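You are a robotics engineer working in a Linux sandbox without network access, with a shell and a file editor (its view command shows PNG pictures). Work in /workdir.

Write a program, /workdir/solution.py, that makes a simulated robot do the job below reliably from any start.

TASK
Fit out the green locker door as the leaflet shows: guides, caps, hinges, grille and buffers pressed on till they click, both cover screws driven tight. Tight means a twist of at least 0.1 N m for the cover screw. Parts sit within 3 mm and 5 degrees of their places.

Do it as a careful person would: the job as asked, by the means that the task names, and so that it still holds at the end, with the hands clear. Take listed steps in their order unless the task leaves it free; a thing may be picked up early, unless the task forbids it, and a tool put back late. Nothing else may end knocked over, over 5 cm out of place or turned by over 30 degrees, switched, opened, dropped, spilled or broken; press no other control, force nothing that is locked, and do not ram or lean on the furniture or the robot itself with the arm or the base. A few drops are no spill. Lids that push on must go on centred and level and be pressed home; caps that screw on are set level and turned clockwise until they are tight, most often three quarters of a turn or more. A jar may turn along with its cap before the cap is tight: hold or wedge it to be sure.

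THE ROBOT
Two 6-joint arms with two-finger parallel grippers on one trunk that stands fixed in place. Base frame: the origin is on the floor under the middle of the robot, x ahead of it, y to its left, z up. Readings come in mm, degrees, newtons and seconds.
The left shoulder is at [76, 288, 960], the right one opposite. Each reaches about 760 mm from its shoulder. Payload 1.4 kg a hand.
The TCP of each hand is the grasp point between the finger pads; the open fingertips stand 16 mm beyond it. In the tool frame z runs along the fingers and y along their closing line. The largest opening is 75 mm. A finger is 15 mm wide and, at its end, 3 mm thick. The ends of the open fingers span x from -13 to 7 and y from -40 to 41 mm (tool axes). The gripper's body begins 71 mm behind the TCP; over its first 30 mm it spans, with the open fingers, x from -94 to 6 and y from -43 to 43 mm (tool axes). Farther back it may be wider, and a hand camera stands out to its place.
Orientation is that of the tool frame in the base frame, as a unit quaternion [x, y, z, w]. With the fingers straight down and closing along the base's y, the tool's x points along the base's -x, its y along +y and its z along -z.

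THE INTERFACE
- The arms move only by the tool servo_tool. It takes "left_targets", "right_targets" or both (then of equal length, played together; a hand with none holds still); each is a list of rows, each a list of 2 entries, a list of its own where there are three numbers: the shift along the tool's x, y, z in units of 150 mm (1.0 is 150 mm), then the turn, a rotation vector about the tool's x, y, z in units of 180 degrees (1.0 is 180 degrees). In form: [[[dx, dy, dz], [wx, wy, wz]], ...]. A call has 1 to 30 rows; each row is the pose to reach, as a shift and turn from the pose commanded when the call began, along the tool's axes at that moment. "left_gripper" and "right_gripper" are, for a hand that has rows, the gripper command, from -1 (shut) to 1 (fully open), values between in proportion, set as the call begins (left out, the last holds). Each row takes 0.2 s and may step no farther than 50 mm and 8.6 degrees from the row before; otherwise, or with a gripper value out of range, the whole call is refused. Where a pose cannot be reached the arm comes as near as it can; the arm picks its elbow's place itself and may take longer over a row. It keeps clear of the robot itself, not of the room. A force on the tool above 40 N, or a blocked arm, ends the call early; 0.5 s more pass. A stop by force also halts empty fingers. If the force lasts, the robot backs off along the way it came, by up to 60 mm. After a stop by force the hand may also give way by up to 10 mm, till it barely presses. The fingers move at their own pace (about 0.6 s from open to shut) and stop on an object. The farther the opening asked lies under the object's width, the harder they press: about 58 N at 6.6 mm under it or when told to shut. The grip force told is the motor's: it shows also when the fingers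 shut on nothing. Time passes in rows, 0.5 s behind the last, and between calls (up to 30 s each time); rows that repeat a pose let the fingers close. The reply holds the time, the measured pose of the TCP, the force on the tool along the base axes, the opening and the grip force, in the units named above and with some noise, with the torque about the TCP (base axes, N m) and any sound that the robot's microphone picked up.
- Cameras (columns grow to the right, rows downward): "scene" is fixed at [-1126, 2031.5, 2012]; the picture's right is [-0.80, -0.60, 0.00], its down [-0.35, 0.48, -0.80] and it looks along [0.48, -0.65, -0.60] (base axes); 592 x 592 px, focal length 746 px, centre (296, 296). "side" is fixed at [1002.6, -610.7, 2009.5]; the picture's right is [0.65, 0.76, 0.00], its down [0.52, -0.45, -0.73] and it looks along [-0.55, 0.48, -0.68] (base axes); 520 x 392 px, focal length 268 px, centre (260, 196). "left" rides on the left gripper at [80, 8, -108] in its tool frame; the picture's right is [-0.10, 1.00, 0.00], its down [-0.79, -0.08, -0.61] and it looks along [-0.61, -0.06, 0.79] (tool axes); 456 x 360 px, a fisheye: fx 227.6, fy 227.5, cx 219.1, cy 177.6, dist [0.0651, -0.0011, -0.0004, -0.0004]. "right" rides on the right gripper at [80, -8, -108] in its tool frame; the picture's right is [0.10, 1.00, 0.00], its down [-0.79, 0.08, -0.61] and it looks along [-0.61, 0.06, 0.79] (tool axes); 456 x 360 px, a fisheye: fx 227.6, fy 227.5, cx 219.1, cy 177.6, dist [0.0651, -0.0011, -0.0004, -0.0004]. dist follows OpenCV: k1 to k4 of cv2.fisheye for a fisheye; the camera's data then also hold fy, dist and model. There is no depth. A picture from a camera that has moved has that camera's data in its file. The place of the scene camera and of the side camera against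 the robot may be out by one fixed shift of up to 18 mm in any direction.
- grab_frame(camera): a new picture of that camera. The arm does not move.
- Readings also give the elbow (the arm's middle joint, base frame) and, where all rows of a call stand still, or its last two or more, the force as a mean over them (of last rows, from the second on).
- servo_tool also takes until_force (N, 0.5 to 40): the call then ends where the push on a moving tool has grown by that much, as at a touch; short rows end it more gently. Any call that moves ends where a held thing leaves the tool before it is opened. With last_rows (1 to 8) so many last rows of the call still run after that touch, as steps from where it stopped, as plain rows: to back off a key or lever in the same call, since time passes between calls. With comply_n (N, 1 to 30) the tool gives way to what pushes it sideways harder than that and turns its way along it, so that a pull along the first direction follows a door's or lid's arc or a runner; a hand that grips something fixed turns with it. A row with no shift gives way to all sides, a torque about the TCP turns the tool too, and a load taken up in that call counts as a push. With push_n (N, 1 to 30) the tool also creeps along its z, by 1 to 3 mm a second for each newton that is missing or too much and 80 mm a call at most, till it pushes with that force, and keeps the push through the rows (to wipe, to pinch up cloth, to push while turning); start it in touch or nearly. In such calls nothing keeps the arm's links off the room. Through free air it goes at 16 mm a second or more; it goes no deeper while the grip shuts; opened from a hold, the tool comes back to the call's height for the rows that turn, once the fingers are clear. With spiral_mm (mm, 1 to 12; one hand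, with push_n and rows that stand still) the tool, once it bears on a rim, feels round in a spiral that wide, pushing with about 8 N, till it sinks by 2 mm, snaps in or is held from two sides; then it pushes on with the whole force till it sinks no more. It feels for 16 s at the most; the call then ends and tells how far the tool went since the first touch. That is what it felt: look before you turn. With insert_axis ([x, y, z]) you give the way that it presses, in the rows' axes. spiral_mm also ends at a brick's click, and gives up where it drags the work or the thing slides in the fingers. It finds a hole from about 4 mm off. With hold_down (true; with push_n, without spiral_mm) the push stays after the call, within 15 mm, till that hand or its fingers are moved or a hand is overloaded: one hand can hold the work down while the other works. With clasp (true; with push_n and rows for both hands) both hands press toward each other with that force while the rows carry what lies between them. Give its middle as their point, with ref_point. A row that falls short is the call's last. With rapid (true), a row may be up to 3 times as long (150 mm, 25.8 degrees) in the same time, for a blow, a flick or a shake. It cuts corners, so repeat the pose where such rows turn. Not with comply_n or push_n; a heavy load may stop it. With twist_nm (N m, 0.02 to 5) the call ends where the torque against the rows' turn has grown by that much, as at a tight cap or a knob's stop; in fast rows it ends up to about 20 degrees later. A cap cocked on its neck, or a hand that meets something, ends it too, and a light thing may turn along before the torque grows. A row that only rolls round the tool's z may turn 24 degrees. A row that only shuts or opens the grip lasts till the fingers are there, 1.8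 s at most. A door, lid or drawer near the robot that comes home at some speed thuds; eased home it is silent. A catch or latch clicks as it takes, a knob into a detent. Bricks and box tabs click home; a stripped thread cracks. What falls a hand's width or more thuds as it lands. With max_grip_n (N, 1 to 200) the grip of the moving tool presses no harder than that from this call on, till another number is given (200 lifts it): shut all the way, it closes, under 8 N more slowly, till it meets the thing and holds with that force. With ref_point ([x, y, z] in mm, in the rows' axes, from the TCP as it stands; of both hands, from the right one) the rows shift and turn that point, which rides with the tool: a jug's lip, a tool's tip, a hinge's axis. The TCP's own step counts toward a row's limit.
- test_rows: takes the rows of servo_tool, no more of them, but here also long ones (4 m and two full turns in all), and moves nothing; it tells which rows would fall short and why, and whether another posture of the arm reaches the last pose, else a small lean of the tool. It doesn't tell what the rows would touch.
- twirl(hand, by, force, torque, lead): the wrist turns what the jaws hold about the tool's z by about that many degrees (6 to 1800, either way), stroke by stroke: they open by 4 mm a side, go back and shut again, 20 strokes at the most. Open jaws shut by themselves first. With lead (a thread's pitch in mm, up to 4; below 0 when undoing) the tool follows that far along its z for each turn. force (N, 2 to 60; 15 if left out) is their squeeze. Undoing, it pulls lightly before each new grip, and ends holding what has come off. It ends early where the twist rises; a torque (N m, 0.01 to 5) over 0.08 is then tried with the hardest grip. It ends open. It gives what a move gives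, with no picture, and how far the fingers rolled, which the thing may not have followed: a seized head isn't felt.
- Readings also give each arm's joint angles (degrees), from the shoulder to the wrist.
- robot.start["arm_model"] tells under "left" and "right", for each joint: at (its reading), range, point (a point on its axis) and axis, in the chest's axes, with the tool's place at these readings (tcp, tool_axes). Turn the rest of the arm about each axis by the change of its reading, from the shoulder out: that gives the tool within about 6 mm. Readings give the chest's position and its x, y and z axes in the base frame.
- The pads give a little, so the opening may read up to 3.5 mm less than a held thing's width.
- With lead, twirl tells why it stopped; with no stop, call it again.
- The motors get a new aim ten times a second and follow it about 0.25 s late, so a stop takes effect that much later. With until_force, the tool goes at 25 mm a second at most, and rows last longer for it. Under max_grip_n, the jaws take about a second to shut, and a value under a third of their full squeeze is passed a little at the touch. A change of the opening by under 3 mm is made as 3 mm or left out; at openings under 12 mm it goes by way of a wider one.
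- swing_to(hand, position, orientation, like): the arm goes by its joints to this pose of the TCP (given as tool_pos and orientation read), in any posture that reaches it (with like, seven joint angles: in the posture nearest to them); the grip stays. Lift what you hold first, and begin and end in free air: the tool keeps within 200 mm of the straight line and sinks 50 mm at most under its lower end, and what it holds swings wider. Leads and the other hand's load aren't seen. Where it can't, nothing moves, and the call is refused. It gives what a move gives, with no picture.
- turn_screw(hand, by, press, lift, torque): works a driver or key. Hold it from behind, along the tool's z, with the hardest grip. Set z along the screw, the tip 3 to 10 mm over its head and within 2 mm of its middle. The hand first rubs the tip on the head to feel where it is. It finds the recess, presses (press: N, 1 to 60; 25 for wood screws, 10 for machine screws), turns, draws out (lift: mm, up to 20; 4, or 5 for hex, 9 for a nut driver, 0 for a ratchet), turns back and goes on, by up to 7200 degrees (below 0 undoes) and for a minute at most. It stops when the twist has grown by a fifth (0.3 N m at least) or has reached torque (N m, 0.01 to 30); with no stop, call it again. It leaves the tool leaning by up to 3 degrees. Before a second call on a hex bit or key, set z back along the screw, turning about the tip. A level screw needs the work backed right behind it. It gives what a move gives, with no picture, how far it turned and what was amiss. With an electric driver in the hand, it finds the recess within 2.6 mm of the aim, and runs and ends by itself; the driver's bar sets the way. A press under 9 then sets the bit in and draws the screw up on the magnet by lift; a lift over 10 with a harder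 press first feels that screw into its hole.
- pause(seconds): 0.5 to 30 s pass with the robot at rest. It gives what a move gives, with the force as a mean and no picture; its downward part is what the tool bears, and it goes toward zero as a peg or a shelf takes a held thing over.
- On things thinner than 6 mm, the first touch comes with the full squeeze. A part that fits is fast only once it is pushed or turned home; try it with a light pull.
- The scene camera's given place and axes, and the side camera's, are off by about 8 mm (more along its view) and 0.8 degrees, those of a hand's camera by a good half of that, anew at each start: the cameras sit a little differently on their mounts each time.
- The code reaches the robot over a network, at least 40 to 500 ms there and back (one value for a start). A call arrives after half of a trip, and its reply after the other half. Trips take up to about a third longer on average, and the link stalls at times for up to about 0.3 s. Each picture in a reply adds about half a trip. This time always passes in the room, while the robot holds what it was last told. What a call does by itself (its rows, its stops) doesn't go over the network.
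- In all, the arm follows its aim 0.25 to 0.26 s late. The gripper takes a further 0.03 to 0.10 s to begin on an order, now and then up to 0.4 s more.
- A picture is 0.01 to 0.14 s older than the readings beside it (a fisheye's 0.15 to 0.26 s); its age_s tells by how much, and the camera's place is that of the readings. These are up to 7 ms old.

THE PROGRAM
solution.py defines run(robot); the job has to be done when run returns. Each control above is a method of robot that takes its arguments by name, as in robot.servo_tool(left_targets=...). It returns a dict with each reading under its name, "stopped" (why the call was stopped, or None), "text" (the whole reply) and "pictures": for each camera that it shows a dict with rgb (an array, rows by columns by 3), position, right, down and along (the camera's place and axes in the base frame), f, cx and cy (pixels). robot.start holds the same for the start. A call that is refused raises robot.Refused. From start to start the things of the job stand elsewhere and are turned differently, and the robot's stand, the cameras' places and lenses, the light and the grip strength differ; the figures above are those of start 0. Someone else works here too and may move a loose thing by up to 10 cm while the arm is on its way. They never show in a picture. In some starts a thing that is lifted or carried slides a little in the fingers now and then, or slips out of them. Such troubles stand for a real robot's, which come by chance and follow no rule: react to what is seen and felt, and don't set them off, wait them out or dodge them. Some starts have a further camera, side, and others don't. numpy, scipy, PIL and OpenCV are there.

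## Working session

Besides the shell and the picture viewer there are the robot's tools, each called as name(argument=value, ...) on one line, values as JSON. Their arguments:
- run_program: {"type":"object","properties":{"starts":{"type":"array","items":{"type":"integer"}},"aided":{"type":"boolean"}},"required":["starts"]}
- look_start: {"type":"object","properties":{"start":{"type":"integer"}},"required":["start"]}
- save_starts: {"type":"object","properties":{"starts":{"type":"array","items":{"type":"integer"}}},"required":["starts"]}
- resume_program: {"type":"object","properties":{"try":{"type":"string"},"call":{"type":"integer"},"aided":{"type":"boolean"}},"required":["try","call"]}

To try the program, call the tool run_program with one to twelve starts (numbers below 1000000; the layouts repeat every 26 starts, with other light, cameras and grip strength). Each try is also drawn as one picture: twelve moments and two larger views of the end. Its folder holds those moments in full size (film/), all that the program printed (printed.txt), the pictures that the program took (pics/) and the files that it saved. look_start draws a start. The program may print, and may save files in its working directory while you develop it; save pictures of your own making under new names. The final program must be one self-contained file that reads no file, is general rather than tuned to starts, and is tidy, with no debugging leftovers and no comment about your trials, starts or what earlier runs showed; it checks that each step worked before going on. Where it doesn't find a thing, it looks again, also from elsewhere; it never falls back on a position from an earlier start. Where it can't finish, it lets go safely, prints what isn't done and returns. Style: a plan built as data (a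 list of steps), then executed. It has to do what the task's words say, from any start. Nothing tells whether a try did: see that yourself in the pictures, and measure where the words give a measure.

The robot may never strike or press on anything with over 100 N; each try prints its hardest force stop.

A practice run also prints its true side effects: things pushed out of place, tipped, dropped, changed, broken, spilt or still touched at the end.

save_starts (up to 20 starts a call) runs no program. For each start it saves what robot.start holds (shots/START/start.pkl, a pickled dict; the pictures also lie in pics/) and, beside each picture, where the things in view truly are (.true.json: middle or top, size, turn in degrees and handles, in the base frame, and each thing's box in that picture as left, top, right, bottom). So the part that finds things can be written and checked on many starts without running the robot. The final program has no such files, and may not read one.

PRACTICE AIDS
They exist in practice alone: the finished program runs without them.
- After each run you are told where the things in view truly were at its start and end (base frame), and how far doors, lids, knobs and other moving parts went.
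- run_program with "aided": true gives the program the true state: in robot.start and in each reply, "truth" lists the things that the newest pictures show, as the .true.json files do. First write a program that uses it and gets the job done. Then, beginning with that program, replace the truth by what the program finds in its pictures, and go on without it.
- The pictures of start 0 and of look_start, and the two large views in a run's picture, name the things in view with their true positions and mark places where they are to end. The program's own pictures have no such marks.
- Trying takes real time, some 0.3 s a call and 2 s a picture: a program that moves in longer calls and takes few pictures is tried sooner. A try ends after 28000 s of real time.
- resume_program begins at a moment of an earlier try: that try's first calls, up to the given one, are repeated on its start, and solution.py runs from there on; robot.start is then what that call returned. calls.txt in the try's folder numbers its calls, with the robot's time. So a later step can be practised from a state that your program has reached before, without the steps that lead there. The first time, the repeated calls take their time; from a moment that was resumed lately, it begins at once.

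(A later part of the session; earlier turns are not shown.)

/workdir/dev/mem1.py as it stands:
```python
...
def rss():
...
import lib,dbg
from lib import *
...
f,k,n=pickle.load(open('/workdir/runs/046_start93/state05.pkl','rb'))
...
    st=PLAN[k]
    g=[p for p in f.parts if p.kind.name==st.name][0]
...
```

```bash
cd /workdir; cat src/50_arm.py; cat src/30_vision.py
```

```text
# ---------------------------------------------------------------- the arms

FRICTION = np.array([0.04, 0.25, 0.08, 0.45, 0.38, 0.5])
BACKLASH = np.array([0.16, 0.05, 0.03, 0.04, 0.08, 0.08])
STICKINESS = np.array([0.3, 0.6, 0.3, 2.5, 2.5, 0.8])
STIFFNESS = np.array([76, 76, 76, 3, 3, 3.0])
BEARING = (0.15, 0.3, 0.45, 0.6, 0.72, 0.84, 0.93, 1, 1, 1, 1, 0.75, 0.5, 0.25, 0, 0, 0)
JOINT_SCATTER = np.array([0.1, 0.05, 0.05, 0.08, 0.12, 0.12])
POSE_SCATTER = np.diag([0.4, 0.4, 0.4, 0.1, 0.1, 0.1]) ** 2
ERROR_SPREADS = np.r_[1, 1.5, 1.5, 3, 2, 2.5, 2, 2, 3, 0.5, 0.7, 0.4, 15, 15, 15, 0.6, 1, 2, 0.04, 0.1, 0.3, 1, [0.4] * 6]
WIDEST = 75.0
TOUCH = 13.0
STRUT = unit((44, 0, 240))
LEVEL = np.array([1, 1, 0, 0, 0, 1])


class Trouble(Exception):
    """The job cannot go on."""


class Mishap(Trouble):
    """A move did not go as it should, and may be tried again."""


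class Arm:
    """An arm with its hand. It learns from the hand's pictures where it truly stands in the kit's frame."""

    def __init__(self, robot, hand):
        self.robot, self.hand = robot, hand
        self.base = np.eye(4)
        self.errors, self.doubt = np.zeros(len(ERROR_SPREADS)), np.diag(ERROR_SPREADS ** 2)
        self.sightings = []
        self.drag, self.slack, self.residue = np.zeros(6), np.zeros(6), np.zeros(6)
        self.joints = joint_angles(hand, robot.start)
        self.read(robot.start)
        picture = robot.start["pictures"][hand]
        self.lens = Lens(picture)
        self.mount = inverse(self.read_pose) @ camera_pose(picture)
        self.cast = np.array([0, -0.06, 4.8], np.float32)
        self.load, self.parked, self.clicked = None, False, False

    def read(self, reply):
        self.reply = reply
        self.gap = reply[f"{self.hand}_finger_gap"]
        self.force = np.array(reply[f"{self.hand}_contact_force"])
        self.read_pose = frame(reply[f"{self.hand}_tool_pos"],
                               Rotation.from_quat(reply[f"{self.hand}_orientation"]).as_matrix())
        joints = joint_angles(self.hand, reply)
        tool, points, axes = forward(self.hand, joints)
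        slopes = jacobian(tool, points, axes)[:3]
        joints += slopes.T @ np.linalg.solve(slopes @ slopes.T + 0.5 * np.eye(3), self.read_pose[:3, 3] - tool[:3, 3])
        self.slack = np.clip(self.slack - (joints - self.joints), -BACKLASH, BACKLASH)
        self.residue = self.residue * np.exp(-np.abs(joints - self.joints).max() / 60)
        self.joints = joints

    def predict(self, joints, slack):
        """The true pose of the hand at these joint readings, and its slopes by the errors of the arm."""
        zero, mount, base, sag, play = np.split(self.errors, (6, 12, 18, 22))
        torques = gravity_torques(*forward(self.hand, joints))
        tool, points, axes = forward(self.hand, joints + zero + np.r_[0, sag, 0] * torques + (1 + play) * slack)
        stand = nudged(self.base, base, carry(self.base, shoulder(self.hand)))
        pose = stand @ tool @ frame(mount[:3], mount[3:])
        slopes = jacobian(pose, carry(stand, points), axes @ stand[:3, :3].T)
        return pose, np.c_[slopes, lever(np.zeros(3), pose[:3, :3]), lever(pose[:3, 3] - carry(stand, shoulder(self.hand))),
                           (slopes * torques)[:, 1:5], slopes * slack]

    @property
    def pose(self):
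        return nudged(self.predict(self.joints, self.slack)[0], self.residue)

    def uncertainty(self):
        slopes = self.predict(self.joints, self.slack)[1]
        return slopes @ self.doubt @ slopes.T + scatter(slopes)

    def learn(self, pose, information):
        """Take in a pose of the hand that a picture gave, with what the picture alone says about it."""
        slopes = self.predict(self.joints, self.slack)[1]
        weight = np.linalg.inv(np.eye(6) + information @ scatter(slopes)) @ information
        pull = np.linalg.solve(self.uncertainty(), offset(pose, self.pose))
        measured = nudged(pose, np.linalg.solve(information + 1e-2 * np.eye(6), pull))
        self.sightings = self.sightings[:16] + self.sightings[16:][-30:] + [(self.joints, self.slack, measured, weight)]
        for _ in range(3 if len(self.sightings) < 4 else 1):
            total, push = np.diag(ERROR_SPREADS ** -2.0), -self.errors / ERROR_SPREADS ** 2
            for joints, slack, seen, trust in self.sightings:
                expected, slopes = self.predict(joints, slack)
                miss = offset(seen, expected)
                trust = trust / (1 + miss @ trust @ miss / 40 * (len(self.sightings) >= 4))
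                total, push = total + slopes.T @ trust @ slopes, push + slopes.T @ trust @ miss
            self.doubt = np.linalg.inv(total)
            self.errors = self.errors + self.doubt @ push
        expected, slopes = self.predict(self.joints, self.slack)
        loose = JOINT_SCATTER ** 2 * (slopes[:, :6].T @ np.linalg.solve(scatter(slopes), offset(pose, expected)))
        self.slack = np.clip(self.slack + loose, -BACKLASH, BACKLASH)
        self.residue = offset(pose, self.predict(self.joints, self.slack)[0])

    def forget(self, joints):
        self.sightings = [sighting for sighting in self.sightings if sighting[0] is not joints]

    def outward(self, spot):
        """The level way from the arm's upright axis to a spot."""
        return (spot - carry(self.base, shoulder(self.hand) + 60 * X) - self.errors[12:15]) * (1, 1, 0)

    def reach(self, poses):
        """Joint readings for these true poses, roughly, and how far inside the arm's range they lie."""
        zero, mount, base, sag, _ = np.split(self.errors, (6, 12, 18, 22))
        stand = nudged(self.base, base, carry(self.base, shoulder(self.hand)))
        return solve(self.hand, inverse(stand) @ poses @ inverse(frame(mount[:3], mount[3:])),
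                     zero + np.r_[0, sag, 0] * [0, 13, 6.5, 0.5, 0, 0])

    def joints_for(self, pose):
        """The joint readings that bring the hand from where it is to this true pose."""
        aim = pose
        for _ in range(2):
            joints = self.reach(aim)[0]
            aim = nudged(aim, offset(pose, nudged(self.predict(joints, self.slack)[0], self.residue)))
        joints = self.reach(aim)[0]
        slack = np.clip(self.slack - (joints - self.joints) * 2, -BACKLASH, BACKLASH)
        return joints - (slack - self.slack) * (1 + self.errors[22:])

    def call(self, rows, opening=None, **options):
        """Move through these poses, given from the present one. False if a push or a twist was stopped."""
        if opening is not None:
            options[f"{self.hand}_gripper"] = float(np.clip(2 * opening / WIDEST - 1, -1, 1))
        rows = [[(row[:3, 3] / 150).tolist(), (rotvec(row) / 180).tolist()] for row in rows]
        try:
            self.read(self.robot.servo_tool(**{f"{self.hand}_targets": rows}, **options))
        except self.robot.Refused as refusal:
            raise Mishap(str(refusal)) from refusal
        trace(self, rows, options)  #DBG
        self.parked, self.clicked = False, self.clicked or "snap" in self.reply["text"].partition("heard:")[2]
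        if self.reply["stopped"] and not options.keys() & {"twist_nm", "push_n"}:
            raise Mishap(self.reply["stopped"])
        return not self.reply["stopped"]

    def follow(self, path, still=1, **options):
        """Go through these joint readings, one to a row, leading each joint by its friction."""
        for first in range(0, len(path), 24):
            aim, last, rows = forward(self.hand, self.joints + FRICTION * self.drag)[0], self.joints, [np.eye(4)]
            for joints in path[first:first + 24]:
                self.drag, last = np.clip(self.drag + (joints - last) / 0.08, -1, 1), joints
                rows.append(inverse(aim) @ forward(self.hand, joints + FRICTION * self.drag)[0])
            steps = [blend(a, b, k / n) for a, b in itertools.pairwise(rows)
                     for n in [rows_between(a, b, 49, 8.4)] for k in range(1, n + 1)]
            steps += steps[-1:] * still * (first + 24 >= len(path))
            if not self.call(steps[:30], **options):
                return False
        return True

    def glide(self, pose, speed=60, **options):
        """Go along a straight line to a true pose, at about this many mm a second."""
        start = self.pose
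        shares = eased(rows_between(start, pose, speed / 5, min(5, speed / 15)))
        return self.follow([self.joints_for(blend(start, pose, share)) for share in shares], **options)

    def rise(self, shift):
        """Get clear of what was touched. The arm's springs may take up much of the first move."""
        goal = shifted(self.pose, shift)
        for _ in range(3):
            if offset(goal, self.pose)[2] > 6:
                self.glide(goal, 40, still=3)

    def swing(self, *stops, **options):
        """Go by the joints through these readings."""
        path = []
        for start, end in itertools.pairwise((self.joints, *stops)):
            poses = [forward(self.hand, joints)[0] for joints in np.linspace(start, end, 9)]
            rows = max(rows_between(a, b, 38 / 8, 6.5 / 8) for a, b in itertools.pairwise(poses))
            path += [start + (end - start) * share for share in eased(rows)]
        return self.follow(path, **options)

    def creep(self, aim, shift=(0, 0, 0), span=40):
        """Take one small step: on by this shift, and part of the way to the aim that the last step missed.

        The sticky wrist joints are spared, unless a miss in heading matters for a load of this span."""
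        weights = np.r_[1, 1, 1, 0.7, 0.7, np.radians(span)]
        slopes = self.predict(self.joints, self.slack)[1][:, :6] * weights[:, None]
        step = 0.7 * np.linalg.solve(slopes.T @ slopes + np.diag(STICKINESS ** 2), slopes.T @ (weights * offset(aim, self.pose)))
        step += self.reach(shifted(aim, shift))[0] - self.reach(aim)[0]
        step -= (np.clip(self.slack - 2 * step, -BACKLASH, BACKLASH) - self.slack) * (1 + self.errors[22:])
        step[2] = max(step[2], min(0, ELBOW_STRAIGHT + LEAST_BEND - 1 - self.joints[2]))
        self.drag = np.clip(self.drag + step / FRICTION, -1, 1)
        row = inverse(forward(self.hand, self.joints)[0]) @ forward(self.hand, self.joints + step)[0]
        count = rows_between(np.eye(4), row, 6, 3)
        self.call([blend(np.eye(4), row, (k + 1) / count) for k in range(count)])

    def ease_to(self, aim, span=40, up=Z):
        """Come down on a pose in small steps, each of which corrects the last. Gives the height at which it ends."""
        height = offset(self.pose, aim)[:3] @ up
        for above, below in itertools.pairwise(np.linspace(height, 0, int(abs(height) / 1.6) + 2)):
            if self.force[2] < TOUCH:
                self.creep(shifted(aim, above * up), (below - above) * up, span)
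        for _ in range(3):
            if self.force[2] < TOUCH and np.linalg.norm(offset(self.pose, aim)[:3] * (1, 1, 0.6)) > 0.9:
                self.creep(aim, span=span)
        log("   eased", offset(self.pose, aim), "TOUCH" * int(self.force[2] >= TOUCH))  #DBG
        return offset(self.pose, aim)[2]

    def wait(self, rows=1, **options):
        return self.call([np.eye(4)] * rows, **options)

    def downward(self, force):
        """The options that make a move press straight down with this force."""
        return {"push_n": float(force), "insert_axis": (-self.pose[2, :3]).tolist()}

    def push(self, force, rows=8, **options):
        return self.wait(rows, **self.downward(min(force, 33 * np.cos(np.radians(strut(self.pose))))), **options)

    def bear(self, force, point):
        """Press straight down at a point of the tool's frame, and let up again.

        Each joint's spring is wound up by its own share of the load, so that the soft wrist neither gives way nor slides."""
        tool, points, axes = forward(self.hand, self.joints)
        wound = -force * jacobian(tool @ frame(point), points, axes)[2] / STIFFNESS
        with contextlib.suppress(Mishap):
            self.call([inverse(tool) @ forward(self.hand, self.joints + share * wound)[0] for share in BEARING])

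    def wipe(self, goal):
        """Slide the hand to a pose while it presses lightly, asking for more till the soft wrist has truly followed."""
        start, asked, gain = self.pose, np.zeros(6), 1.0
        for _ in range(9 + rows_between(start, goal, 7, 90)):
            before, step = self.pose, offset(goal, self.pose) * LEVEL
            if within(step, 0.8, 1.5) or step[:2] @ offset(goal, start)[:2] < 0:
                break
            step[:2] *= min(gain, 7 / (np.linalg.norm(step[:2]) + 1e-6))
            self.glide(nudged(before, step), 10, still=2, **self.downward(2))
            followed = offset(self.pose, before)[:2] @ step[:2] > 0.4 * step[:2] @ step[:2]
            asked, gain = asked + step, 1.0 if followed else 1.7 * gain
        log("   wiped", offset(goal, start), offset(self.pose, start), asked)  #DBG
        excess = (asked - offset(self.pose, start)) * LEVEL
        if not within(excess, 4, 4):
            self.glide(nudged(self.pose, -0.6 * excess), 25, **self.downward(2))


def strut(tools):
    """The slant of the line from the soft wrist to the fingertips. A hand that presses down pushes along it."""
    return np.degrees(np.arccos(-tools[..., 2, :3] @ STRUT))


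def scatter(slopes):
    return POSE_SCATTER + slopes[:, :6] * JOINT_SCATTER ** 2 @ slopes[:, :6].T


def rows_between(a, b, shift, turn):
    step = offset(b, a)
    return max(1, int(np.ceil(max(np.linalg.norm(step[:3]) / shift, np.linalg.norm(step[3:]) / turn))))


def eased(rows):
    """Shares of a way, row by row, with no step longer than one of so many even ones; it starts and ends softly."""
    steps = np.r_[[0.5] * (rows > 2), np.ones(rows - (rows > 1)), [0.5, 0.15] if rows > 1 else []]
    return np.cumsum(steps) / steps.sum()


def camera_pose(picture):
    return squared(frame(picture["position"], np.array([picture["right"], picture["down"], picture["along"]]).T))


# ---------------------------------------------------------------- pictures

TILE, RIM, SLOTS = 8, 2, 12


class Lens:
    """A fisheye lens, with tables of its rays."""

    def __init__(self, picture):
        self.focal = np.array([picture["f"], picture["fy"]])
        self.centre = np.array([picture["cx"], picture["cy"]])
        self.bend = np.array(picture["dist"])
        self.size = np.array(picture["rgb"].shape[1::-1])
        self.tables = {}

    def stretch(self, angle):
        square = angle * angle
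        return 1 + square * (self.bend[0] + square * (self.bend[1] + square * (self.bend[2] + square * self.bend[3])))

    def project(self, points):
        side = np.hypot(points[..., 0], points[..., 1]) + 1e-9
        angle = np.minimum(np.arctan2(side, points[..., 2]), 1.75)
        return self.centre + self.focal * points[..., :2] * (angle * self.stretch(angle) / side)[..., None]

    def rays(self, pixels):
        plane = (pixels - self.centre) / self.focal
        radius = angle = np.hypot(plane[..., 0], plane[..., 1]) + 1e-9
        for _ in range(8):
            angle = radius / self.stretch(angle)
        return np.concatenate([plane * (np.sin(angle) / radius)[..., None], np.cos(angle)[..., None]], -1)

    def table(self, scale, fine):
        """Rays of fine x fine samples in each pixel of the picture shrunk by scale, with a rim around it."""
        if (scale, fine) not in self.tables:
            cols, rows = np.meshgrid(*[np.arange((n // scale + 2 * RIM) * fine) for n in self.size])
            stagger = (np.stack([rows % 2, 1 - cols % 2], -1) - 0.5) * 0.5 * (fine > 1)
            pixels = ((np.stack([cols, rows], -1) + 0.5 + stagger) / fine - RIM) * scale - 0.5
            self.tables[scale, fine] = np.moveaxis(self.rays(pixels), -1, 0).astype(np.float32).copy()
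        return self.tables[scale, fine]


@functools.lru_cache
def blur_matrices(fine, blur):
    """Weights that take a tile's samples, and the borders between them, to its pixels."""
    places = (np.arange((TILE + 2 * RIM) * fine) + 0.5) / fine - RIM - 0.5
    weights = [np.exp(-0.5 * ((np.arange(TILE)[:, None] - at) / blur) ** 2) for at in (places, places[:-1] + 0.5 / fine)]
    return [(w / w.sum(1, keepdims=True)).astype(np.float32) for w in weights]


@dataclass
class Marks:
    """Edges of a body found in a picture: each point shows at this distance along its direction."""
    points: np.ndarray
    directions: np.ndarray
    distances: np.ndarray
    spreads: np.ndarray

    def errors(self, lens, body_in_camera):
        pixels = lens.project(carry(body_in_camera, self.points))
        return ((pixels * self.directions).sum(1) - self.distances) / self.spreads


NO_MARKS = Marks(np.zeros((0, 3)), np.zeros((0, 2)), np.zeros(0), np.zeros(0))


class Drawing:
    """Bodies, as (model, pose in the camera's frame), ray-cast into a window of a picture."""

    def __init__(self, lens, bodies, window=None, scale=1, fine=1):
        self.lens, self.bodies, self.scale, self.fine = lens, bodies, scale, fine
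        size = lens.size // scale
        low, high = (np.zeros(2), size) if window is None else np.asarray(window) / scale
        corner = np.clip(low // TILE, 0, size // TILE - 1).astype(int)
        self.low, self.tiles = corner * TILE, np.clip(np.ceil(high / TILE) - corner, 1, size // TILE - corner).astype(int)
        (u0, v0), (u1, v1) = self.low * fine, (self.low + self.tiles * TILE + 2 * RIM) * fine
        self.rays = lens.table(scale, fine)[:, v0:v1, u0:u1]
        self.nearness = np.full(self.rays.shape[1:], 1e-5, np.float32)
        self.label = np.zeros(self.rays.shape[1:], np.int32)
        owners, groups, self.paints = [[-1]], [[0]], ["void"]
        for index, (model, pose) in enumerate(bodies):
            first = len(self.paints)
            if self.cast(model, pose, first):
                owners.append(np.full(len(model.paints), index))
                groups.append(model.groups + first)
                self.paints += model.paints
        self.owner, self.group = np.concatenate(owners), np.concatenate(groups)

    def cast(self, model, pose, first):
        pixels = self.lens.project(carry(pose, model.outline))
        samples = ((pixels + 0.5) / self.scale + RIM - self.low) * self.fine
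        limit = self.label.shape[::-1]
        lows = np.clip(np.minimum.reduceat(samples, model.starts) - 2 * self.fine, 0, limit).astype(int)
        highs = np.clip(np.maximum.reduceat(samples, model.starts) + 2 * self.fine + 1, 0, limit).astype(int)
        shown = np.flatnonzero((highs > lows).all(1))
        eye = -pose[:3, :3].T @ pose[:3, 3]

        def crossing(piece, rays):
            """Inverse distances at which the rays enter and leave the piece's planes."""
            gaps = piece.reach - piece.normals @ eye
            slopes = (piece.normals @ pose[:3, :3].T / np.where(gaps == 0, 1e-6, gaps)[:, None]).astype(np.float32)
            return slopes[gaps < 0] @ rays, slopes[gaps >= 0] @ rays, gaps < 0

        for index in shown:
            solid = model.solids[index]
            area = np.s_[lows[index, 1]:highs[index, 1], lows[index, 0]:highs[index, 0]]
            rays = self.rays[(slice(None), *area)].reshape(3, -1)
            enter, leave, front = crossing(solid, rays)
            if not front.any():
                continue
            near, far = enter.min(0), np.maximum(leave.max(0), self.nearness[area].ravel())
            hit = np.flatnonzero(near > far)
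            near, far = near[hit], far[hit]
            label = model.labels[id(solid), id(solid)][front][enter[:, hit].argmin(0)]
            bores = [(hole, *crossing(hole, rays[:, hit])) for hole in solid.holes]
            for hole, enter, leave, front in bores + bores[-2::-1]:
                out = leave.max(0)
                inside = np.flatnonzero((near > out) & (near < enter.min(0, initial=np.inf)))
                near[inside] = out[inside]
                label[inside] = model.labels[id(solid), id(hole)][~front][leave[:, inside].argmax(0)]
            keep = near > far
            where = np.divmod(hit[keep], highs[index, 0] - lows[index, 0])
            self.nearness[area][where], self.label[area][where] = near[keep], label[keep] + first
        return len(shown) > 0

    @property
    def area(self):
        """The pixels of the picture that are drawn."""
        return np.s_[self.low[1]:self.low[1] + self.tiles[1] * TILE, self.low[0]:self.low[0] + self.tiles[0] * TILE]

    def inner(self, samples):
        """An array of samples without its rim."""
        rim = RIM * self.fine
        return samples[rim:rim + self.tiles[1] * TILE * self.fine, rim:rim + self.tiles[0] * TILE * self.fine]

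    def by_tile(self, values):
        return values.reshape(self.tiles[1], -1, self.tiles[0], len(values) // self.tiles[1]).mean((1, 3))

    def cut(self, array, chosen, shrink=(0, 0)):
        """The chosen tiles of an array of samples, with their rims."""
        side, step = (TILE + 2 * RIM) * self.fine, TILE * self.fine
        windows = np.lib.stride_tricks.sliding_window_view(array, (side - shrink[0], side - shrink[1]), (0, 1))
        return windows[chosen[0] * step, chosen[1] * step]

    def borders(self, members):
        """Where edges of these bodies run between neighbouring samples, across and down, and how near they are."""
        owner, group = self.owner[self.label], self.group[self.label]
        wanted = np.zeros(len(self.bodies) + 1, bool)
        wanted[list(members)] = True
        slack = 1 + 4 * self.scale / self.fine / self.lens.focal[0]
        found = []
        for a, b in ((np.s_[:, :-1], np.s_[:, 1:]), (np.s_[:-1], np.s_[1:])):
            first, second = self.nearness[a], self.nearness[b]
            on_top = np.where(owner[a] > owner[b], first * slack > second, first > second * slack)
            mine = (group[a] != group[b]) & wanted[np.where(on_top, owner[a], owner[b])]
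            found.append(mine * np.maximum(first, second))
        return found

    def paint(self, image, chosen, blur, loose=0.7):
        """Fit a colour to each face in each chosen tile. Gives what the edge finder and the scores need."""
        labels = self.cut(self.label, chosen)
        count = len(labels)
        present = np.flatnonzero(np.bincount(labels.ravel()))
        rank = np.zeros(present[-1] + 1, int)
        rank[present] = np.arange(len(present))
        keys = rank[labels] + len(present) * np.arange(count)[:, None, None]
        shares = np.bincount(keys.ravel(), minlength=count * len(present)).reshape(count, -1)
        slots = min(SLOTS, (shares > 0).sum(1).max())
        order = np.argsort(-shares, 1)
        slot = np.minimum(np.argsort(order, 1), slots - 1).ravel()[keys]
        faces = order[:, :slots]
        soften = blur_matrices(self.fine, blur)[0]
        masks = (slot[:, None] == np.arange(slots)[:, None, None]).astype(np.float32)
        cover = (soften @ masks @ soften.T).reshape(count, slots, -1)
        windows = np.lib.stride_tricks.sliding_window_view(image, (TILE, TILE), (0, 1))
        seen = windows[self.low[1] + chosen[0] * TILE, self.low[0] + chosen[1] * TILE].reshape(count, 3, -1).swapaxes(1, 2)
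        gram, sums = cover @ cover.swapaxes(1, 2), cover @ seen
        total = np.bincount((faces[:, :, None] * len(present) + faces[:, None]).ravel(), gram.ravel(), len(present) ** 2)
        total = total.reshape(len(present), -1) + 1e-3 * np.eye(len(present))
        for family, pull in ((self.group[present], 0.8), (np.array(self.paints)[present], 0.3)):
            same = family[:, None] == family
            total += pull * (np.eye(len(present)) - same / same.sum(1))
        pooled = np.zeros((len(present), 3))
        np.add.at(pooled, faces, sums)
        typical = np.linalg.solve(total, pooled)
        solver = np.linalg.inv(gram + loose * np.eye(slots)).astype(np.float32)
        colours = solver @ (sums + loose * typical[faces]).astype(np.float32)
        return slot, present[faces], cover, solver, colours, seen - cover.swapaxes(1, 2) @ colours

    def misfit(self, image, chosen):
        """For each chosen tile, the log of what is left unexplained when every face takes its own colour."""
        return np.log((self.paint(image, chosen, 0.8)[-1] ** 2).mean((1, 2)) + 4)

    def marks(self, image, members, blur=0.75, most=400):
        """Where the edges of these bodies really lie, as points in the frame of the first of them."""
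        across, down = self.borders(members)
        rim, step = RIM * self.fine, TILE * self.fine
        near = np.maximum(self.inner(across), self.inner(down))
        rows, cols = np.nonzero(near)
        tile = rows // step * self.tiles[0] + cols // step
        counts = np.bincount(tile, minlength=self.tiles.prod())
        picked = np.flatnonzero(counts >= 3 * self.fine)
        if not len(picked):
            return NO_MARKS
        picked = picked[np.argsort(-counts[picked] * (1 + picked * 0.618 % 1), kind="stable")[:most]]
        chosen = np.divmod(picked, self.tiles[0])
        spots = self.rays[:, rows + rim, cols + rim] / near[rows, cols]
        spots = np.stack([np.bincount(tile, axis, len(counts))[picked] for axis in spots], 1) / counts[picked, None]

        slot, _, cover, solver, colours, error = self.paint(image, chosen, blur)
        drawn = np.moveaxis(colours[np.arange(len(picked))[:, None, None], slot], -1, 1)
        soften, between = blur_matrices(self.fine, blur)
        slopes = np.stack([soften @ (np.diff(drawn, axis=3) * (self.cut(across, chosen, (0, 1)) > 0)[:, None]) @ between.T,
                           between @ (np.diff(drawn, axis=2) * (self.cut(down, chosen, (1, 0)) > 0)[:, None]) @ soften.T], 1)
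        slopes = -self.fine * slopes.reshape(len(picked), 6, -1)
        free = slopes - (slopes @ cover.swapaxes(1, 2)) @ solver @ cover
        slopes, free = slopes.reshape(len(picked), 2, -1), free.reshape(len(picked), 2, -1)
        error = error.swapaxes(1, 2).reshape(len(picked), -1)
        strength, directions = np.linalg.eigh((slopes @ free.swapaxes(1, 2)).astype(float))
        strength = np.maximum(strength, 1e-3)
        directions = directions.swapaxes(1, 2)
        shifts = (directions @ (slopes @ error[..., None]))[..., 0] / strength
        noise = np.maximum((error ** 2).sum(1) - (strength * shifts ** 2).sum(1), 0) / error.shape[1] + 3
        spreads = np.sqrt(8 * noise[:, None] / np.maximum(strength - 0.08 * strength[:, 1:], 1e-3) + 0.15 ** 2)
        tiles, ways = np.nonzero(spreads < 1.0)
        directions, spots = directions[tiles, ways], spots[tiles]
        distances = (self.lens.project(spots) * directions).sum(1) + self.scale * np.clip(1.2 * shifts[tiles, ways], -2.5, 2.5)
        return Marks(carry(inverse(self.bodies[members[0]][1]), spots), directions, distances, self.scale * spreads[tiles, ways])
```

```bash
cd /workdir; cat src/10_geometry.py src/25_kinds.py src/40_kinematics.py
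```

```text
import contextlib
import copy
import functools
import itertools
from dataclasses import dataclass
from typing import NamedTuple

import cv2
import numpy as np
from scipy.linalg import block_diag
from scipy.ndimage import map_coordinates
from scipy.sparse.csgraph import connected_components
from scipy.spatial import ConvexHull
from scipy.spatial.transform import Rotation

HANDS = ("left", "right")
SIDE = {"left": 1, "right": -1}
X, Y, Z = np.eye(3)


# ---------------------------------------------------------------- geometry

def first(items):
    return items[0]


def unit(v):
    v = np.asarray(v, float)
    return v / (np.linalg.norm(v, axis=-1, keepdims=True) + 1e-12)


def rot(vector):
    """Rotation matrix of a rotation vector in degrees."""
    return cv2.Rodrigues(np.radians(np.asarray(vector, float)))[0]


def rotvec(matrix):
    """Rotation vector in degrees of a rotation matrix or pose."""
    m = np.asarray(matrix)[:3, :3]
    skew = np.array([m[2, 1] - m[1, 2], m[0, 2] - m[2, 0], m[1, 0] - m[0, 1]]) / 2
    sine, cosine = np.linalg.norm(skew), (np.trace(m) - 1) / 2
    if cosine > -0.99:
        return unit(skew) * np.degrees(np.arctan2(sine, cosine))
    axis = np.linalg.eigh(m + m.T)[1][:, 2]
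    return axis * (1 if axis @ skew >= 0 else -1) * np.degrees(np.arctan2(sine, cosine))


def frame(place=(0, 0, 0), turn=(0, 0, 0)):
    """Pose from a position and a rotation (a vector in degrees, or a matrix)."""
    pose = np.eye(4)
    pose[:3, :3] = turn if np.ndim(turn) == 2 else rot(turn)
    pose[:3, 3] = place
    return pose


def squared(pose):
    """The nearest pose with exactly square axes."""
    left, _, right = np.linalg.svd(pose[:3, :3].astype(float))
    return frame(pose[:3, 3], left @ right)


def inverse(pose):
    return frame(-pose[:3, :3].T @ pose[:3, 3], pose[:3, :3].T)


def carry(pose, points):
    """The points moved by a pose, or by each of many."""
    if pose.ndim > 2:
        return points @ pose[..., :3, :3].swapaxes(-1, -2) + pose[..., None, :3, 3]
    return np.asarray(points, float) @ pose[:3, :3].T + pose[:3, 3]


def shifted(pose, shift):
    return frame(pose[:3, 3] + shift, pose[:3, :3])


def nudged(pose, step, about=None):
    """The pose shifted by step[:3] and turned by step[3:] about a point, in the outer axes."""
    about = pose[:3, 3] if about is None else about
    turn = rot(step[3:6])
    return frame(turn @ (pose[:3, 3] - about) + about + step[:3], turn @ pose[:3, :3])


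def offset(pose, origin):
    """The step that nudges origin into pose."""
    return np.r_[pose[:3, 3] - origin[:3, 3], rotvec(pose[:3, :3] @ origin[:3, :3].T)]


def within(step, shift, turn):
    return np.linalg.norm(step[:3]) < shift and np.linalg.norm(step[3:]) < turn


def blend(a, b, share):
    return nudged(a, offset(b, a) * share)


def lever(arm, axes=np.eye(3)):
    """How a step along and about these axes nudges a pose that lies at the end of this arm."""
    return np.block([[axes, np.radians(np.cross(axes.T, arm)).T], [np.zeros((3, 3)), axes]])


def angle_between(a, b):
    return np.degrees(np.arccos(np.clip(unit(a) @ unit(b), -1, 1)))


def turn_onto(a, b):
    """The smallest rotation that takes direction a to direction b."""
    axis = np.cross(a, b)
    if np.linalg.norm(axis) < 1e-9:
        axis = np.cross(a, X if abs(unit(a)[0]) < 0.9 else Y)
    return rot(unit(axis) * angle_between(a, b))


def least_squares(residuals, prior, start=None, knee=2.0, rounds=6):
    """Robust Gauss-Newton fit with a zero-mean prior (spreads or a covariance). Gives the solution and the data's information."""
    pull = np.linalg.inv(prior) if np.ndim(prior) == 2 else np.diag(np.asarray(prior, float) ** -2)
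    x = np.zeros(len(pull)) if start is None else np.array(start, float)
    for turn in range(rounds):
        r = residuals(x)
        if turn % 3 == 0:
            slopes = np.stack([(residuals(x + step) - r) / 0.02 for step in np.eye(len(x)) * 0.02], 1)
        weight = 1 / (1 + (r / (knee * max(1, 3 - turn))) ** 2)
        information = slopes.T @ (slopes * weight[:, None])
        x -= np.linalg.solve(information + pull, slopes.T @ (weight * r) + pull @ x)
    return x, information


# ---------------------------------------------------------------- solid models

class Solid:
    """A convex solid of one paint, less some convex holes."""

    def __init__(self, points, paint=None, holes=()):
        points = np.asarray(points, float)
        hull = ConvexHull(points)
        self.corners = points[hull.vertices]
        _, first, face = np.unique(np.round(hull.equations, 3) + 0.0, axis=0, return_index=True, return_inverse=True)
        self.normals, self.reach = hull.equations[first, :3], -hull.equations[first, 3]
        self.paint, self.holes = paint, list(holes)
        face = face.ravel()
        self.edges = np.array([points[np.delete(hull.simplices[i], k)]
                               for i, beside in enumerate(hull.neighbors) for k, j in enumerate(beside)
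                               if i < j and face[i] != face[j]])

    def edge_points(self, spacing):
        points = [self.corners]
        for a, b in self.edges:
            count = int(np.linalg.norm(b - a) // spacing)
            points.append(np.linspace(a, b, count + 2)[1:-1])
        return np.concatenate(points)

    def distance(self, points):
        """Signed distance of the points from the solid; an underestimate off its edges."""
        return (points @ self.normals.T - self.reach).max(-1)


def box(xs, ys, zs, paint=None, holes=(), bevel=0.0):
    """A box between these bounds; its upright edges may be rounded."""
    xs, ys = sorted(xs), sorted(ys)
    plan = [(xs[i] + (1 - 2 * i) * bevel * a, ys[j] + (1 - 2 * j) * bevel * b)
            for i in (0, 1) for j in (0, 1) for a, b in ((0, 1), (0.134, 0.5), (0.5, 0.134), (1, 0))]
    return Solid([(x, y, z) for x, y in set(plan) for z in zs], paint, holes)


def peg(centre, profile, paint=None, holes=(), axis=2, sides=16):
    """A turned solid through the (radius, height) pairs of its profile."""
    angles = (np.arange(sides) + 0.5) * 2 * np.pi / sides
    grow = 2 / (1 + np.cos(np.pi / sides))
    points = np.array([(centre[0] + grow * r * np.cos(a), centre[1] + grow * r * np.sin(a), h)
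                       for r, h in profile for a in angles])
    return Solid(np.roll(points, axis + 1, 1), paint, holes)


def rod(centre, radius, heights, paint=None, holes=(), axis=2, sides=16):
    return peg(centre, [(radius, h) for h in heights], paint, holes, axis, sides)


def span(half):
    return -half, half


class Model:
    """A rigid body of solids, with numbered faces for drawing."""

    def __init__(self, *solids):
        self.solids = solids
        faces, self.paints, self.groups, self.normals, self.labels = {}, [], [], [], {}
        for solid in solids:
            for piece in [solid] + solid.holes:
                sign, paint = 1 if piece is solid else -1, piece.paint or solid.paint
                smooth = connected_components(piece.normals @ piece.normals.T > np.cos(np.radians(33)))[1]
                base, labels = len(self.paints), []
                for normal, reach, patch in zip(sign * piece.normals, sign * piece.reach, smooth):
                    key = (paint, *np.round(normal, 2) + 0.0, round(reach, 1))
                    if key not in faces:
                        faces[key] = len(self.paints)
                        self.paints.append(paint)
                        self.groups.append((base, patch))
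                        self.normals.append(normal)
                    labels.append(faces[key])
                self.labels[id(solid), id(piece)] = np.array(labels)
        self.groups = np.unique(self.groups, axis=0, return_inverse=True)[1].ravel()
        self.normals = np.array(self.normals)
        outlines = [solid.edge_points(30) for solid in solids]
        self.outline = np.concatenate(outlines)
        self.starts = np.cumsum([0] + [len(points) for points in outlines[:-1]])
        self.corners = np.concatenate([solid.corners for solid in solids])
        self.low, self.high = self.corners.min(0), self.corners.max(0)
        self.middle, self.radius = (self.low + self.high) / 2, np.linalg.norm(self.high - self.low) / 2

    def distance(self, points):
        return np.min([solid.distance(points) for solid in self.solids], 0)

    def filling(self, spacing):
        """Points that fill the body, at most this far apart."""
        filled = []
        for solid in self.solids:
            axes = [np.linspace(a + 0.2, b - 0.2, int((b - a) / spacing) + 2)
                    for a, b in zip(solid.corners.min(0), solid.corners.max(0))]
            points = np.stack(np.meshgrid(*axes), -1).reshape(-1, 3)
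            filled.append(points[np.all([solid.distance(points) < 0] + [hole.distance(points) > 0 for hole in solid.holes], 0)])
        return np.concatenate(filled)


class Relief:
    """The heights of some bodies, seen from above, over a level ground."""

    def __init__(self, bodies, low, high, ground, cell=1.0):
        self.low, self.cell = np.array(low, float), cell
        self.heights = np.full(np.ceil((high - self.low) / cell).astype(int) + 1, ground, np.float32)
        for body in bodies:
            self.add(*body)

    def add(self, model, pose):
        for solid in model.solids:
            self.add_solid(solid, pose)

    def add_solid(self, solid, pose):
        spots = (carry(pose, solid.corners)[:, :2] - self.low) / self.cell
        (i0, j0), (i1, j1) = np.clip([spots.min(0), spots.max(0) + 2], 0, self.heights.shape).astype(int)
        xs, ys = self.low[0] + np.arange(i0, i1)[:, None] * self.cell, self.low[1] + np.arange(j0, j1) * self.cell
        top, bottom = np.full((2, i1 - i0, j1 - j0), [[[np.inf]], [[-np.inf]]])
        for normal, reach in zip(solid.normals @ pose[:3, :3].T, solid.reach):
            level = (reach + normal @ pose[:3, 3] - normal[0] * xs - normal[1] * ys) / (normal[2] or 1e-9)
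            top, bottom = (np.minimum(top, level), bottom) if normal[2] >= 0 else (top, np.maximum(bottom, level))
        area = self.heights[i0:i1, j0:j1]
        np.maximum(area, np.where(top > bottom, top, -np.inf), out=area)

    def grown(self, margin):
        """The same with everything wider by a margin."""
        other, size = copy.copy(self), 2 * round(margin / self.cell) + 1
        other.heights = cv2.dilate(self.heights, cv2.getStructuringElement(cv2.MORPH_ELLIPSE, (size, size)))
        return other

    def at(self, points):
        spots = [np.clip((points[..., k] - self.low[k]) / self.cell + 0.5, 0, self.heights.shape[k] - 1).astype(np.int32) for k in (0, 1)]
        return self.heights[spots[0], spots[1]]

    def clearance(self, points):
        """How far each set of points could sink."""
        return (points[..., 2] - self.at(points)).min(-1)


# ---------------------------------------------------------------- kinds of parts

ROUND = [frame(turn=Z * angle) for angle in range(0, 360, 15)]
HALF_TURN = ROUND[::12]


class Pinch(NamedTuple):
    """A point between the pads, their closing line, the width there, a cost, and where on the pads (x, z, cost) it may lie."""
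    centre: tuple
    axis: np.ndarray
    width: float
    cost: float
    pads: tuple = ((0, 2, 0), (0, 7, 0.05), (0, 10.5, 0.15), (0, 13, 0.35), (3.5, 13, 0.55), (-3, 13, 0.55))


class Kind:
    """A kind of part: its shape, its main paint, the turns that leave it as it was, where it can be pinched and how far it gives there.

    A long one has eyes that go over pins."""

    def __init__(self, name, paint, symmetry=ROUND[:1], pinches=(), give=0.8, eyes=()):
        self.name, self.model, self.paint, self.symmetry, self.give = name, SHAPES[name], paint, symmetry, give
        self.pinches = [Pinch(*pinch) for pinch in pinches]
        self.cell = float(np.clip(self.model.radius / 20, 1.5, 4))
        self.filling = self.model.filling(0.7 * self.cell)
        self.centre, self.bulk, self.tumbles = self.filling.mean(0), ConvexHull(self.model.corners).area, bool(pinches)
        self.skin = np.concatenate([solid.edge_points(8) for solid in self.model.solids])
        self.eyes = np.reshape(eyes, (-1, 3))
        self.feet = self.eyes if len(eyes) > 1 else self.centre[None]
        self.faint = paint == "steel" and self.model.radius < 15

    def apart(self, a, b):
        """The least step between two poses of such a part, about its centre."""
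        steps = [offset(a @ turn @ frame(self.centre), b @ frame(self.centre)) for turn in self.symmetry]
        step = min(steps, key=lambda step: np.linalg.norm(step[3:]))
        if self.symmetry is ROUND:
            step[3:] = rotvec(turn_onto(b[:3, 2], a[:3, 2]))
        return step

    def rests(self):
        """The poses in which it lies still with its centre over the origin, each with the tilt that would tip it."""
        if not self.tumbles:
            return [(frame(-self.centre * (1, 1, 0) - self.model.low[2] * Z), 90)]
        found, corners = [], self.model.corners - self.centre
        if self.symmetry is ROUND:
            sides = np.array(list(itertools.product(BOTH, BOTH)))
            corners = np.array([(*side * np.hypot(x, y).round(2), z) for x, y, z in self.model.corners for side in sides]) - self.centre * Z
        for *down, height in np.unique(np.round(ConvexHull(corners).equations, 4), axis=0) * (1, 1, 1, -1):
            pose = frame(height * Z, turn_onto(down, -Z))
            points = carry(pose, corners)
            inset = cv2.pointPolygonTest(cv2.convexHull(points[points[:, 2] < 0.1, :2].astype(np.float32)), (0, 0), True)
            found.append((pose @ frame(-self.centre), np.degrees(np.arctan2(inset, height))))
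        rests = []
        for pose, steadiness in sorted(found, key=lambda rest: -rest[1]):
            if steadiness > -4 and all(angle_between(pose[2, :3], (other @ turn)[2, :3]) > 30
                                      for other, _ in rests for turn in self.symmetry):
                rests.append((pose, steadiness))
        return rests

    def twins(self, pose):
        """The poses in which it would look much the same."""
        poses = [pose]
        for axis in (Z, X, Y):
            other = pose @ nudged(np.eye(4), np.r_[0, 0, 0, 180 * axis], self.model.middle)
            if self.tumbles and all(np.linalg.norm(self.apart(other, each)[3:]) > 10 for each in poses):
                poses.append(other)
        return poses[1:]

    def headings(self, rest, step):
        """The rest turned about the upright in steps of about so many degrees, but for turns that change nothing."""
        same = sum(angle_between(rest[2, :3], (rest @ turn)[2, :3]) < 1 for turn in self.symmetry)
        return [frame(turn=Z * angle) @ rest for angle in np.linspace(0, 360 / same, max(1, round(360 / same / step)), False)]


KINDS = {kind.name: kind for kind in (
    Kind("lock case", "steel", pinches=[((0, y, 8), X, 50, abs(y) / 60) for y in (0, 18, -18)]),
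    Kind("barrel", "brass", pinches=[((0, 0, 19), X, 15.2, 0), ((0, 0, 12), X, 15.2, 0), ((0, 5.4, 19), Y, 26.1, 0.15),
                                     ((0, 0, 12.7), Z, 25.7, 0.2)]),
    Kind("follower", "brass", HALF_TURN, [((0, 0, 23), Y, 8, 0), ((0, 0, 9), Y, 15, 0.1), ((0, 0, 20.5), X, 35, 0.4)]),
    Kind("dead bolt", "slate", pinches=[((-8, 0, 18), Y, 11.6, 0), ((-8, 0, 18), X, 13.3, 0.05), ((0, 0, 6.5), Y, 14, 0.1),
                                        ((0, 0, 5.5), X, 38, 0.2), ((-8, 0, 11.7), Z, 23.5, 0.2)]),
    Kind("rod guide", "white", HALF_TURN, [((0, 0, 13), X, 26, 0), ((0, 0, 19), X, 26, 0), ((0, 0, 11), Y, 15.6, 0.1)]),
    Kind("latch rod", "steel", [np.eye(4), frame(4 * Z, 180 * Y)],
         [((0, y, 4.3), X, 10, abs(y - 75) / 150) for y in (35, 50, 85, 100)], eyes=[(0, 0, 2)]),
    Kind("lock cover", "green", HALF_TURN, [((0, y, 25), X, 56, abs(y) / 80) for y in (0, 22, -22)]),
    Kind("cover screw", "steel", ROUND, [((0, 0, 15.7), X, 10.5, 0), ((0, 0, 7), X, 6, 0.3)]),
    Kind("grille", "cream", HALF_TURN, [((0, y, 13.5), X, 35.6, abs(y) / 60) for y in (0, 18, -18)]),
    Kind("hinge", "steel", pinches=[((14.5, 0, 19.5), Y, 58, 0), ((14.5, 0, 19.5), X, 12.6, 0.3),
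                                    *[((14.5, 0, 19.5), rot(-slant * Y) @ X, 12.6, 0.45) for slant in (24, 36)],
                                    ((-2, 0, 1.7), Y, 52, 1.0, [(5.2, 15.2, 0)])]),
    Kind("stiffener", "steel", HALF_TURN, [((0, y, 13), X, 25.6, abs(y) / 80) for y in (0, 25, -25)],
         eyes=[(0, 142 * s, 2) for s in BOTH]),
    Kind("push cap", "rubber", ROUND, [((0, 0, 10.5), X, 15.8, 0), ((0, 0, 9.6), Z, 19.3, 0.3)]),
    Kind("buffer", "red", ROUND, [((0, 0, 11), X, 14, 0), ((0, 0, 15), X, 14, 0.05), ((0, 0, 11), Z, 22, 0.1)], 3.5),
    Kind("screwdriver", "amber"),
    Kind("leaflet", "print"),
)}


# ---------------------------------------------------------------- arm kinematics

JOINT_POINTS = np.array([[60, 0, 0], [80, 0, 0], [80, 0, 264], [325, 0, 324], [325, 0, 250], [325, 0, 250.0]])
JOINT_AXES = np.array([Z, Y, Y, Y, X, Z])
JOINT_LOW = np.array([-148, -88, -88, -178, -88, -118.0])
JOINT_HIGH = np.array([148, 118, 85, -2, 88, 118.0])
UPPER_ARM, FOREARM, WRIST = 264.0, np.hypot(245, 60), 74.0
# A straighter elbow than this may flip over, and then the force readings run wild.
LEAST_BEND = 10.0
ELBOW_STRAIGHT = -np.degrees(np.arctan2(245, 60))
# Balls around the hand's bulky places (centre in the tool's frame, radius), which have to stay ahead of the trunk.
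HAND_BALLS = np.array([(85, 0, -115, 18), (-44, 0, -166, 28), (-76, 28, -85, 20), (-76, -28, -85, 20)])
TRUNK = 173.0
DOWN = np.diag([-1.0, 1, -1])


def shoulder(hand):
    return np.array([0, 300.0 * SIDE[hand], 960])


def joint_angles(hand, reading):
    """The six joint angles of the model, from the seven that are read."""
    q, s = reading[f"{hand}_joint angles"], SIDE[hand]
    return np.array([-s * q[0], q[1], q[3] - 90, q[4] - 90, s * (q[5] - 90), s * q[6]])


def forward(hand, joints):
    """The tool's pose in the base frame, with a point on each joint's axis and its direction."""
    pose, points, axes = frame(shoulder(hand)), [], []
    for point, axis, angle in zip(JOINT_POINTS, JOINT_AXES, joints):
        points.append(carry(pose, point))
        axes.append(pose[:3, :3] @ axis)
        turn = rot(axis * angle)
        pose = pose @ frame(point - turn @ point, turn)
    return pose @ frame((281, 0, 83.7), DOWN), np.array(points), np.array(axes)


def solve(hand, poses, zero=(0,) * 6):
    """Joint angles for one or many tool poses, and how far inside the arm's range they lie (below 0: outside)."""
    turn = poses[..., :3, :3] @ DOWN
    wrist = poses[..., :3, 3] + poses[..., :3, :3] @ [-44, 0, -166.3] - shoulder(hand) - 60 * X
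    heading = np.arctan2(wrist[..., 1], wrist[..., 0])
    c, s = np.cos(heading)[..., None], np.sin(heading)[..., None]
    ahead, aside = c * turn[..., 0, :] + s * turn[..., 1, :], c * turn[..., 1, :] - s * turn[..., 0, :]
    pitch = np.arctan2(ahead[..., 2], turn[..., 2, 2])
    out = np.hypot(wrist[..., 0], wrist[..., 1]) - 20 + WRIST * np.sin(pitch)
    up = wrist[..., 2] + WRIST * np.cos(pitch)
    cosine = (out ** 2 + up ** 2 - UPPER_ARM ** 2 - FOREARM ** 2) / (2 * UPPER_ARM * FOREARM)
    straightest = np.cos(np.radians(LEAST_BEND + max(zero[2], -3)))
    bend = np.arccos(np.clip(cosine, -1, straightest))
    lift = np.arctan2(out, up) - np.arctan2(FOREARM * np.sin(bend), UPPER_ARM + FOREARM * np.cos(bend))
    elbow = bend + np.radians(ELBOW_STRAIGHT)
    joints = np.degrees(np.stack([heading, lift, elbow, pitch - lift - elbow, np.arcsin(np.clip(-aside[..., 2], -1, 1)),
                                  np.arctan2(aside[..., 0], aside[..., 1])], -1)) - zero
    stretch = (straightest - cosine) * UPPER_ARM * FOREARM / (UPPER_ARM + FOREARM) / 2
    ahead = (poses[..., 0, :3] @ HAND_BALLS[:, :3].T - HAND_BALLS[:, 3]).min(-1) + poses[..., 0, 3] - TRUNK
    return joints, np.min([np.minimum(joints - JOINT_LOW, JOINT_HIGH - joints).min(-1), stretch, ahead / 3], 0)


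def jacobian(tool, points, axes):
    return np.r_[np.radians(np.cross(axes, tool[:3, 3] - points)).T, axes.T]


def gravity_torques(tool, points, axes):
    """Rough torques (N m) of the arm's own weight at its joints."""
    masses = ((points[2], 1.2, 1), ((points[2] + points[3]) / 2, 1.0, 2), (points[3], 0.5, 2), (points[4], 0.5, 3),
              (carry(tool, (-44, 0, -110)), 1.0, 5))
    return sum(9.81e-3 * mass * (np.cross(place - points, -Z) * axes).sum(1) * (np.arange(6) <= link)
               for place, mass, link in masses)


def leaning(yaw, pitch):
    """The tool's orientation when it points down but for a lean by pitch toward the heading yaw."""
    return rot(yaw * Z) @ rot(-pitch * Y) @ DOWN
```

```bash
cd /workdir; cat dev/mem1.py; grep -h '^#' runs/047_start126/trace.txt | cut -c1-120; grep -h '^# end\|^# surv' runs/047_*/trace.txt; ls runs/047_start126 | head -50; cat runs/047_start126/calls.txt | awk '{print $2,$3,$4}' | tail -3; ls runs/047_start126/pics | wc -l
```

```text
import pickle,numpy as np,time,resource,tracemalloc
def rss():
print('numpy',rss())
import scipy.spatial,scipy.ndimage,scipy.linalg,cv2
print('libs',rss())
import lib,dbg
from lib import *
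print('lib',rss())
f,k,n=pickle.load(open('/workdir/runs/046_start93/state05.pkl','rb'))
print('state',rss())
tracemalloc.start()
for k in (1,2,3,4,5,7,10,11,15,16,18,19,21):
    st=PLAN[k]
    g=[p for p in f.parts if p.kind.name==st.name][0]
    tracemalloc.reset_peak();t=time.time()
    R=f.routes(st,g);a=tracemalloc.get_traced_memory()
    R.allow_stops();b=tracemalloc.get_traced_memory()
    print(st.name,[x>>20 for x in a],[x>>20 for x in b],rss(),len(R.stops.costs),"%.3f"%R.best_pick(g.pose)[0],'%.1f'%(time.time()-t))
# surveyed 21 real 371 cpu 104 ['353496', '298872']
# 0 gather far parts call 76 real 371 cpu 104
# 1 fit lock case call 76 real 371 cpu 104
# 2 fit follower call 127 real 413 cpu 109
# 3 fit barrel call 165 real 452 cpu 116
# 4 fit dead bolt call 207 real 491 cpu 120
# 5 fit rod guide call 234 real 512 cpu 122
# 6 fit rod guide call 283 real 587 cpu 140
# 7 fit latch rod call 408 real 711 cpu 156
# 8 fit latch rod call 466 real 758 cpu 161
# 9 square follower call 501 real 787 cpu 165
# 10 fit lock cover call 541 real 817 cpu 169
# 11 fit cover screw call 613 real 901 cpu 180
# 12 fit cover screw call 667 real 965 cpu 189
# 13 drive cover screw call 718 real 1028 cpu 195
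# 14 drive cover screw call 847 real 1302 cpu 199
# 15 fit grille call 972 real 1547 cpu 202
# 16 fit hinge call 1012 real 1576 cpu 206
# 17 fit hinge call 1045 real 1600 cpu 208
# 18 fit stiffener call 1072 real 1620 cpu 209
# 19 fit push cap call 1105 real 1652 cpu 214
# 20 fit push cap call 1134 real 1678 cpu 219
# 21 fit buffer call 1179 real 1717 cpu 221
# 22 fit buffer call 1265 real 1803 cpu 238
# surveyed 21 real 353 cpu 100 ['351932', '196536']
# end real 2258 cpu 380 ['871648', '504512']
# surveyed 20 real 491 cpu 184 ['372212', '206272']
# end real 2304 cpu 458 ['829716', '535364']
# surveyed 21 real 308 cpu 82 ['350304', '206636']
# end real 2133 cpu 339 ['931888', '508524']
# surveyed 21 real 371 cpu 104 ['353496', '298872']
# surveyed 21 real 295 cpu 78 ['351452', '201764']
# end real 2106 cpu 290 ['922332', '509272']
# surveyed 21 real 315 cpu 85 ['352700', '283924']
# end real 1967 cpu 321 ['978660', '530780']
# surveyed 21 real 340 cpu 90 ['356428', '305028']
# end real 3399 cpu 623 ['935848', '650508']
calls.txt
film
film.png
o
pics
printed.txt
solution.py
state00.pkl
state01.pkl
state02.pkl
state03.pkl
state04.pkl
state05.pkl
state06.pkl
state07.pkl
state08.pkl
state09.pkl
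state10.pkl
state11.pkl
state12.pkl
state13.pkl
state14.pkl
state15.pkl
state16.pkl
state17.pkl
state18.pkl
state19.pkl
state20.pkl
state21.pkl
state22.pkl
trace.txt
2452.0 s servo_tool
2458.3 s servo_tool
2458.5 s grab_frame
368
```

```bash
cd /workdir/dev; grep -n "def overlay" -A22 shape.py; cat t.sh; cat h.py
```

```text
111:def overlay(lens,rgb,bodies,window=None,zoom=4,members=None,flip=True,gamma=.8):
112-    d=Drawing(lens,bodies,window,1,zoom)
113-    a,b=d.borders(range(len(bodies)) if members is None else members)
114-    e=np.zeros(d.label.shape,bool);e[:,:-1]|=a>0;e[:-1]|=b>0
115-    r=RIM*zoom;e=e[r:-r,r:-r]
116-    (u,v),(w,h)=d.low,d.tiles*TILE
117-    im=cv2.resize((255*(rgb[v:v+h,u:u+w]/255.)**gamma).astype(np.uint8),None,fx=zoom,fy=zoom,interpolation=cv2.INTER_CUBIC)
118-    im[e]=(.4*im[e]+.6*np.array([255,0,255])).astype(np.uint8)
119-    im=im[:,:,::-1]
120-    return (im[::-1,::-1] if flip else im).copy()
121-def window(lens,model,T,m=8):
122-    p=lens.project(carry(T,model.outline));return p.min(0)-m,p.max(0)+m
# t.sh RUNDIR FROM TO : the steps' log without the routine lines
sed -n "/^# ${2:-0} /,/^# ${3:-end} /p" /workdir/runs/$1*/trace.txt | grep -v -E -e "^ *[0-9.]+ [lr] [0-9]+ \{(.gripper.: -?[0-9.]+)?\} .*[0-9] +$" -e '   way [0-9]+ 0$' -e '      rough' ${X:+-e "$X"} | sed -e 's/  */ /g' -e 's/\[ /[/g' -e "s/'//g" -e 's/stopped in row [0-9]* ([a-z]* hand): //' -e 's/; the commanded pose is now.* the [a-z]* tool went/ went/' -e 's/ Mz [-0-9.]* gap \([0-9.]*\) [0-9.]*/ g\1/' -e 's/np.float64//g' -e 's/push_n: //' -e 's/ call [0-9]*$//' | uniq | awk '/^ pic/{printf " p%s",$2;next}{printf "\n%s",substr($0,1,'${W:-150}')}'
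import sys,re,glob
# per step: list of heights after each push(1) and inspect results
for run in sys.argv[1:]:
  for d in sorted(glob.glob('/workdir/runs/%s*'%run)):
    print('==',d[-12:])
    L=open(d+'/trace.txt').read().split('\n');out='';prev=''
    for l in L:
        if l.startswith('# '): out+='\n'+' '.join(l.split()[1:5]).replace(' fit','').replace(' call','')+':'
        elif l.startswith('  height') and "'push_n': 1.0" in prev:
            v=[float(x) for x in re.findall(r'-?[\d.]+',l)];out+=' (%.0f,%.0f|%.1f)'%tuple(v[:3])
        elif l.startswith('  inspect'):
            v=[float(x) for x in re.findall(r'-?[\d.]+',l.split('[')[1].split(']')[0])];out+=' %s z%.1f'%(l.split()[1][0],v[2])
        elif 'snap' in l: out+=' snap'
        elif 'spiral' in l: out+=' S'
        elif 'MISHAP' in l: out+=' M'
        elif l.startswith('  press'): out+=' P'
        prev=l
    print('\n'.join(x[:150] for x in out.split('\n') if not x.endswith(':') and x))
```

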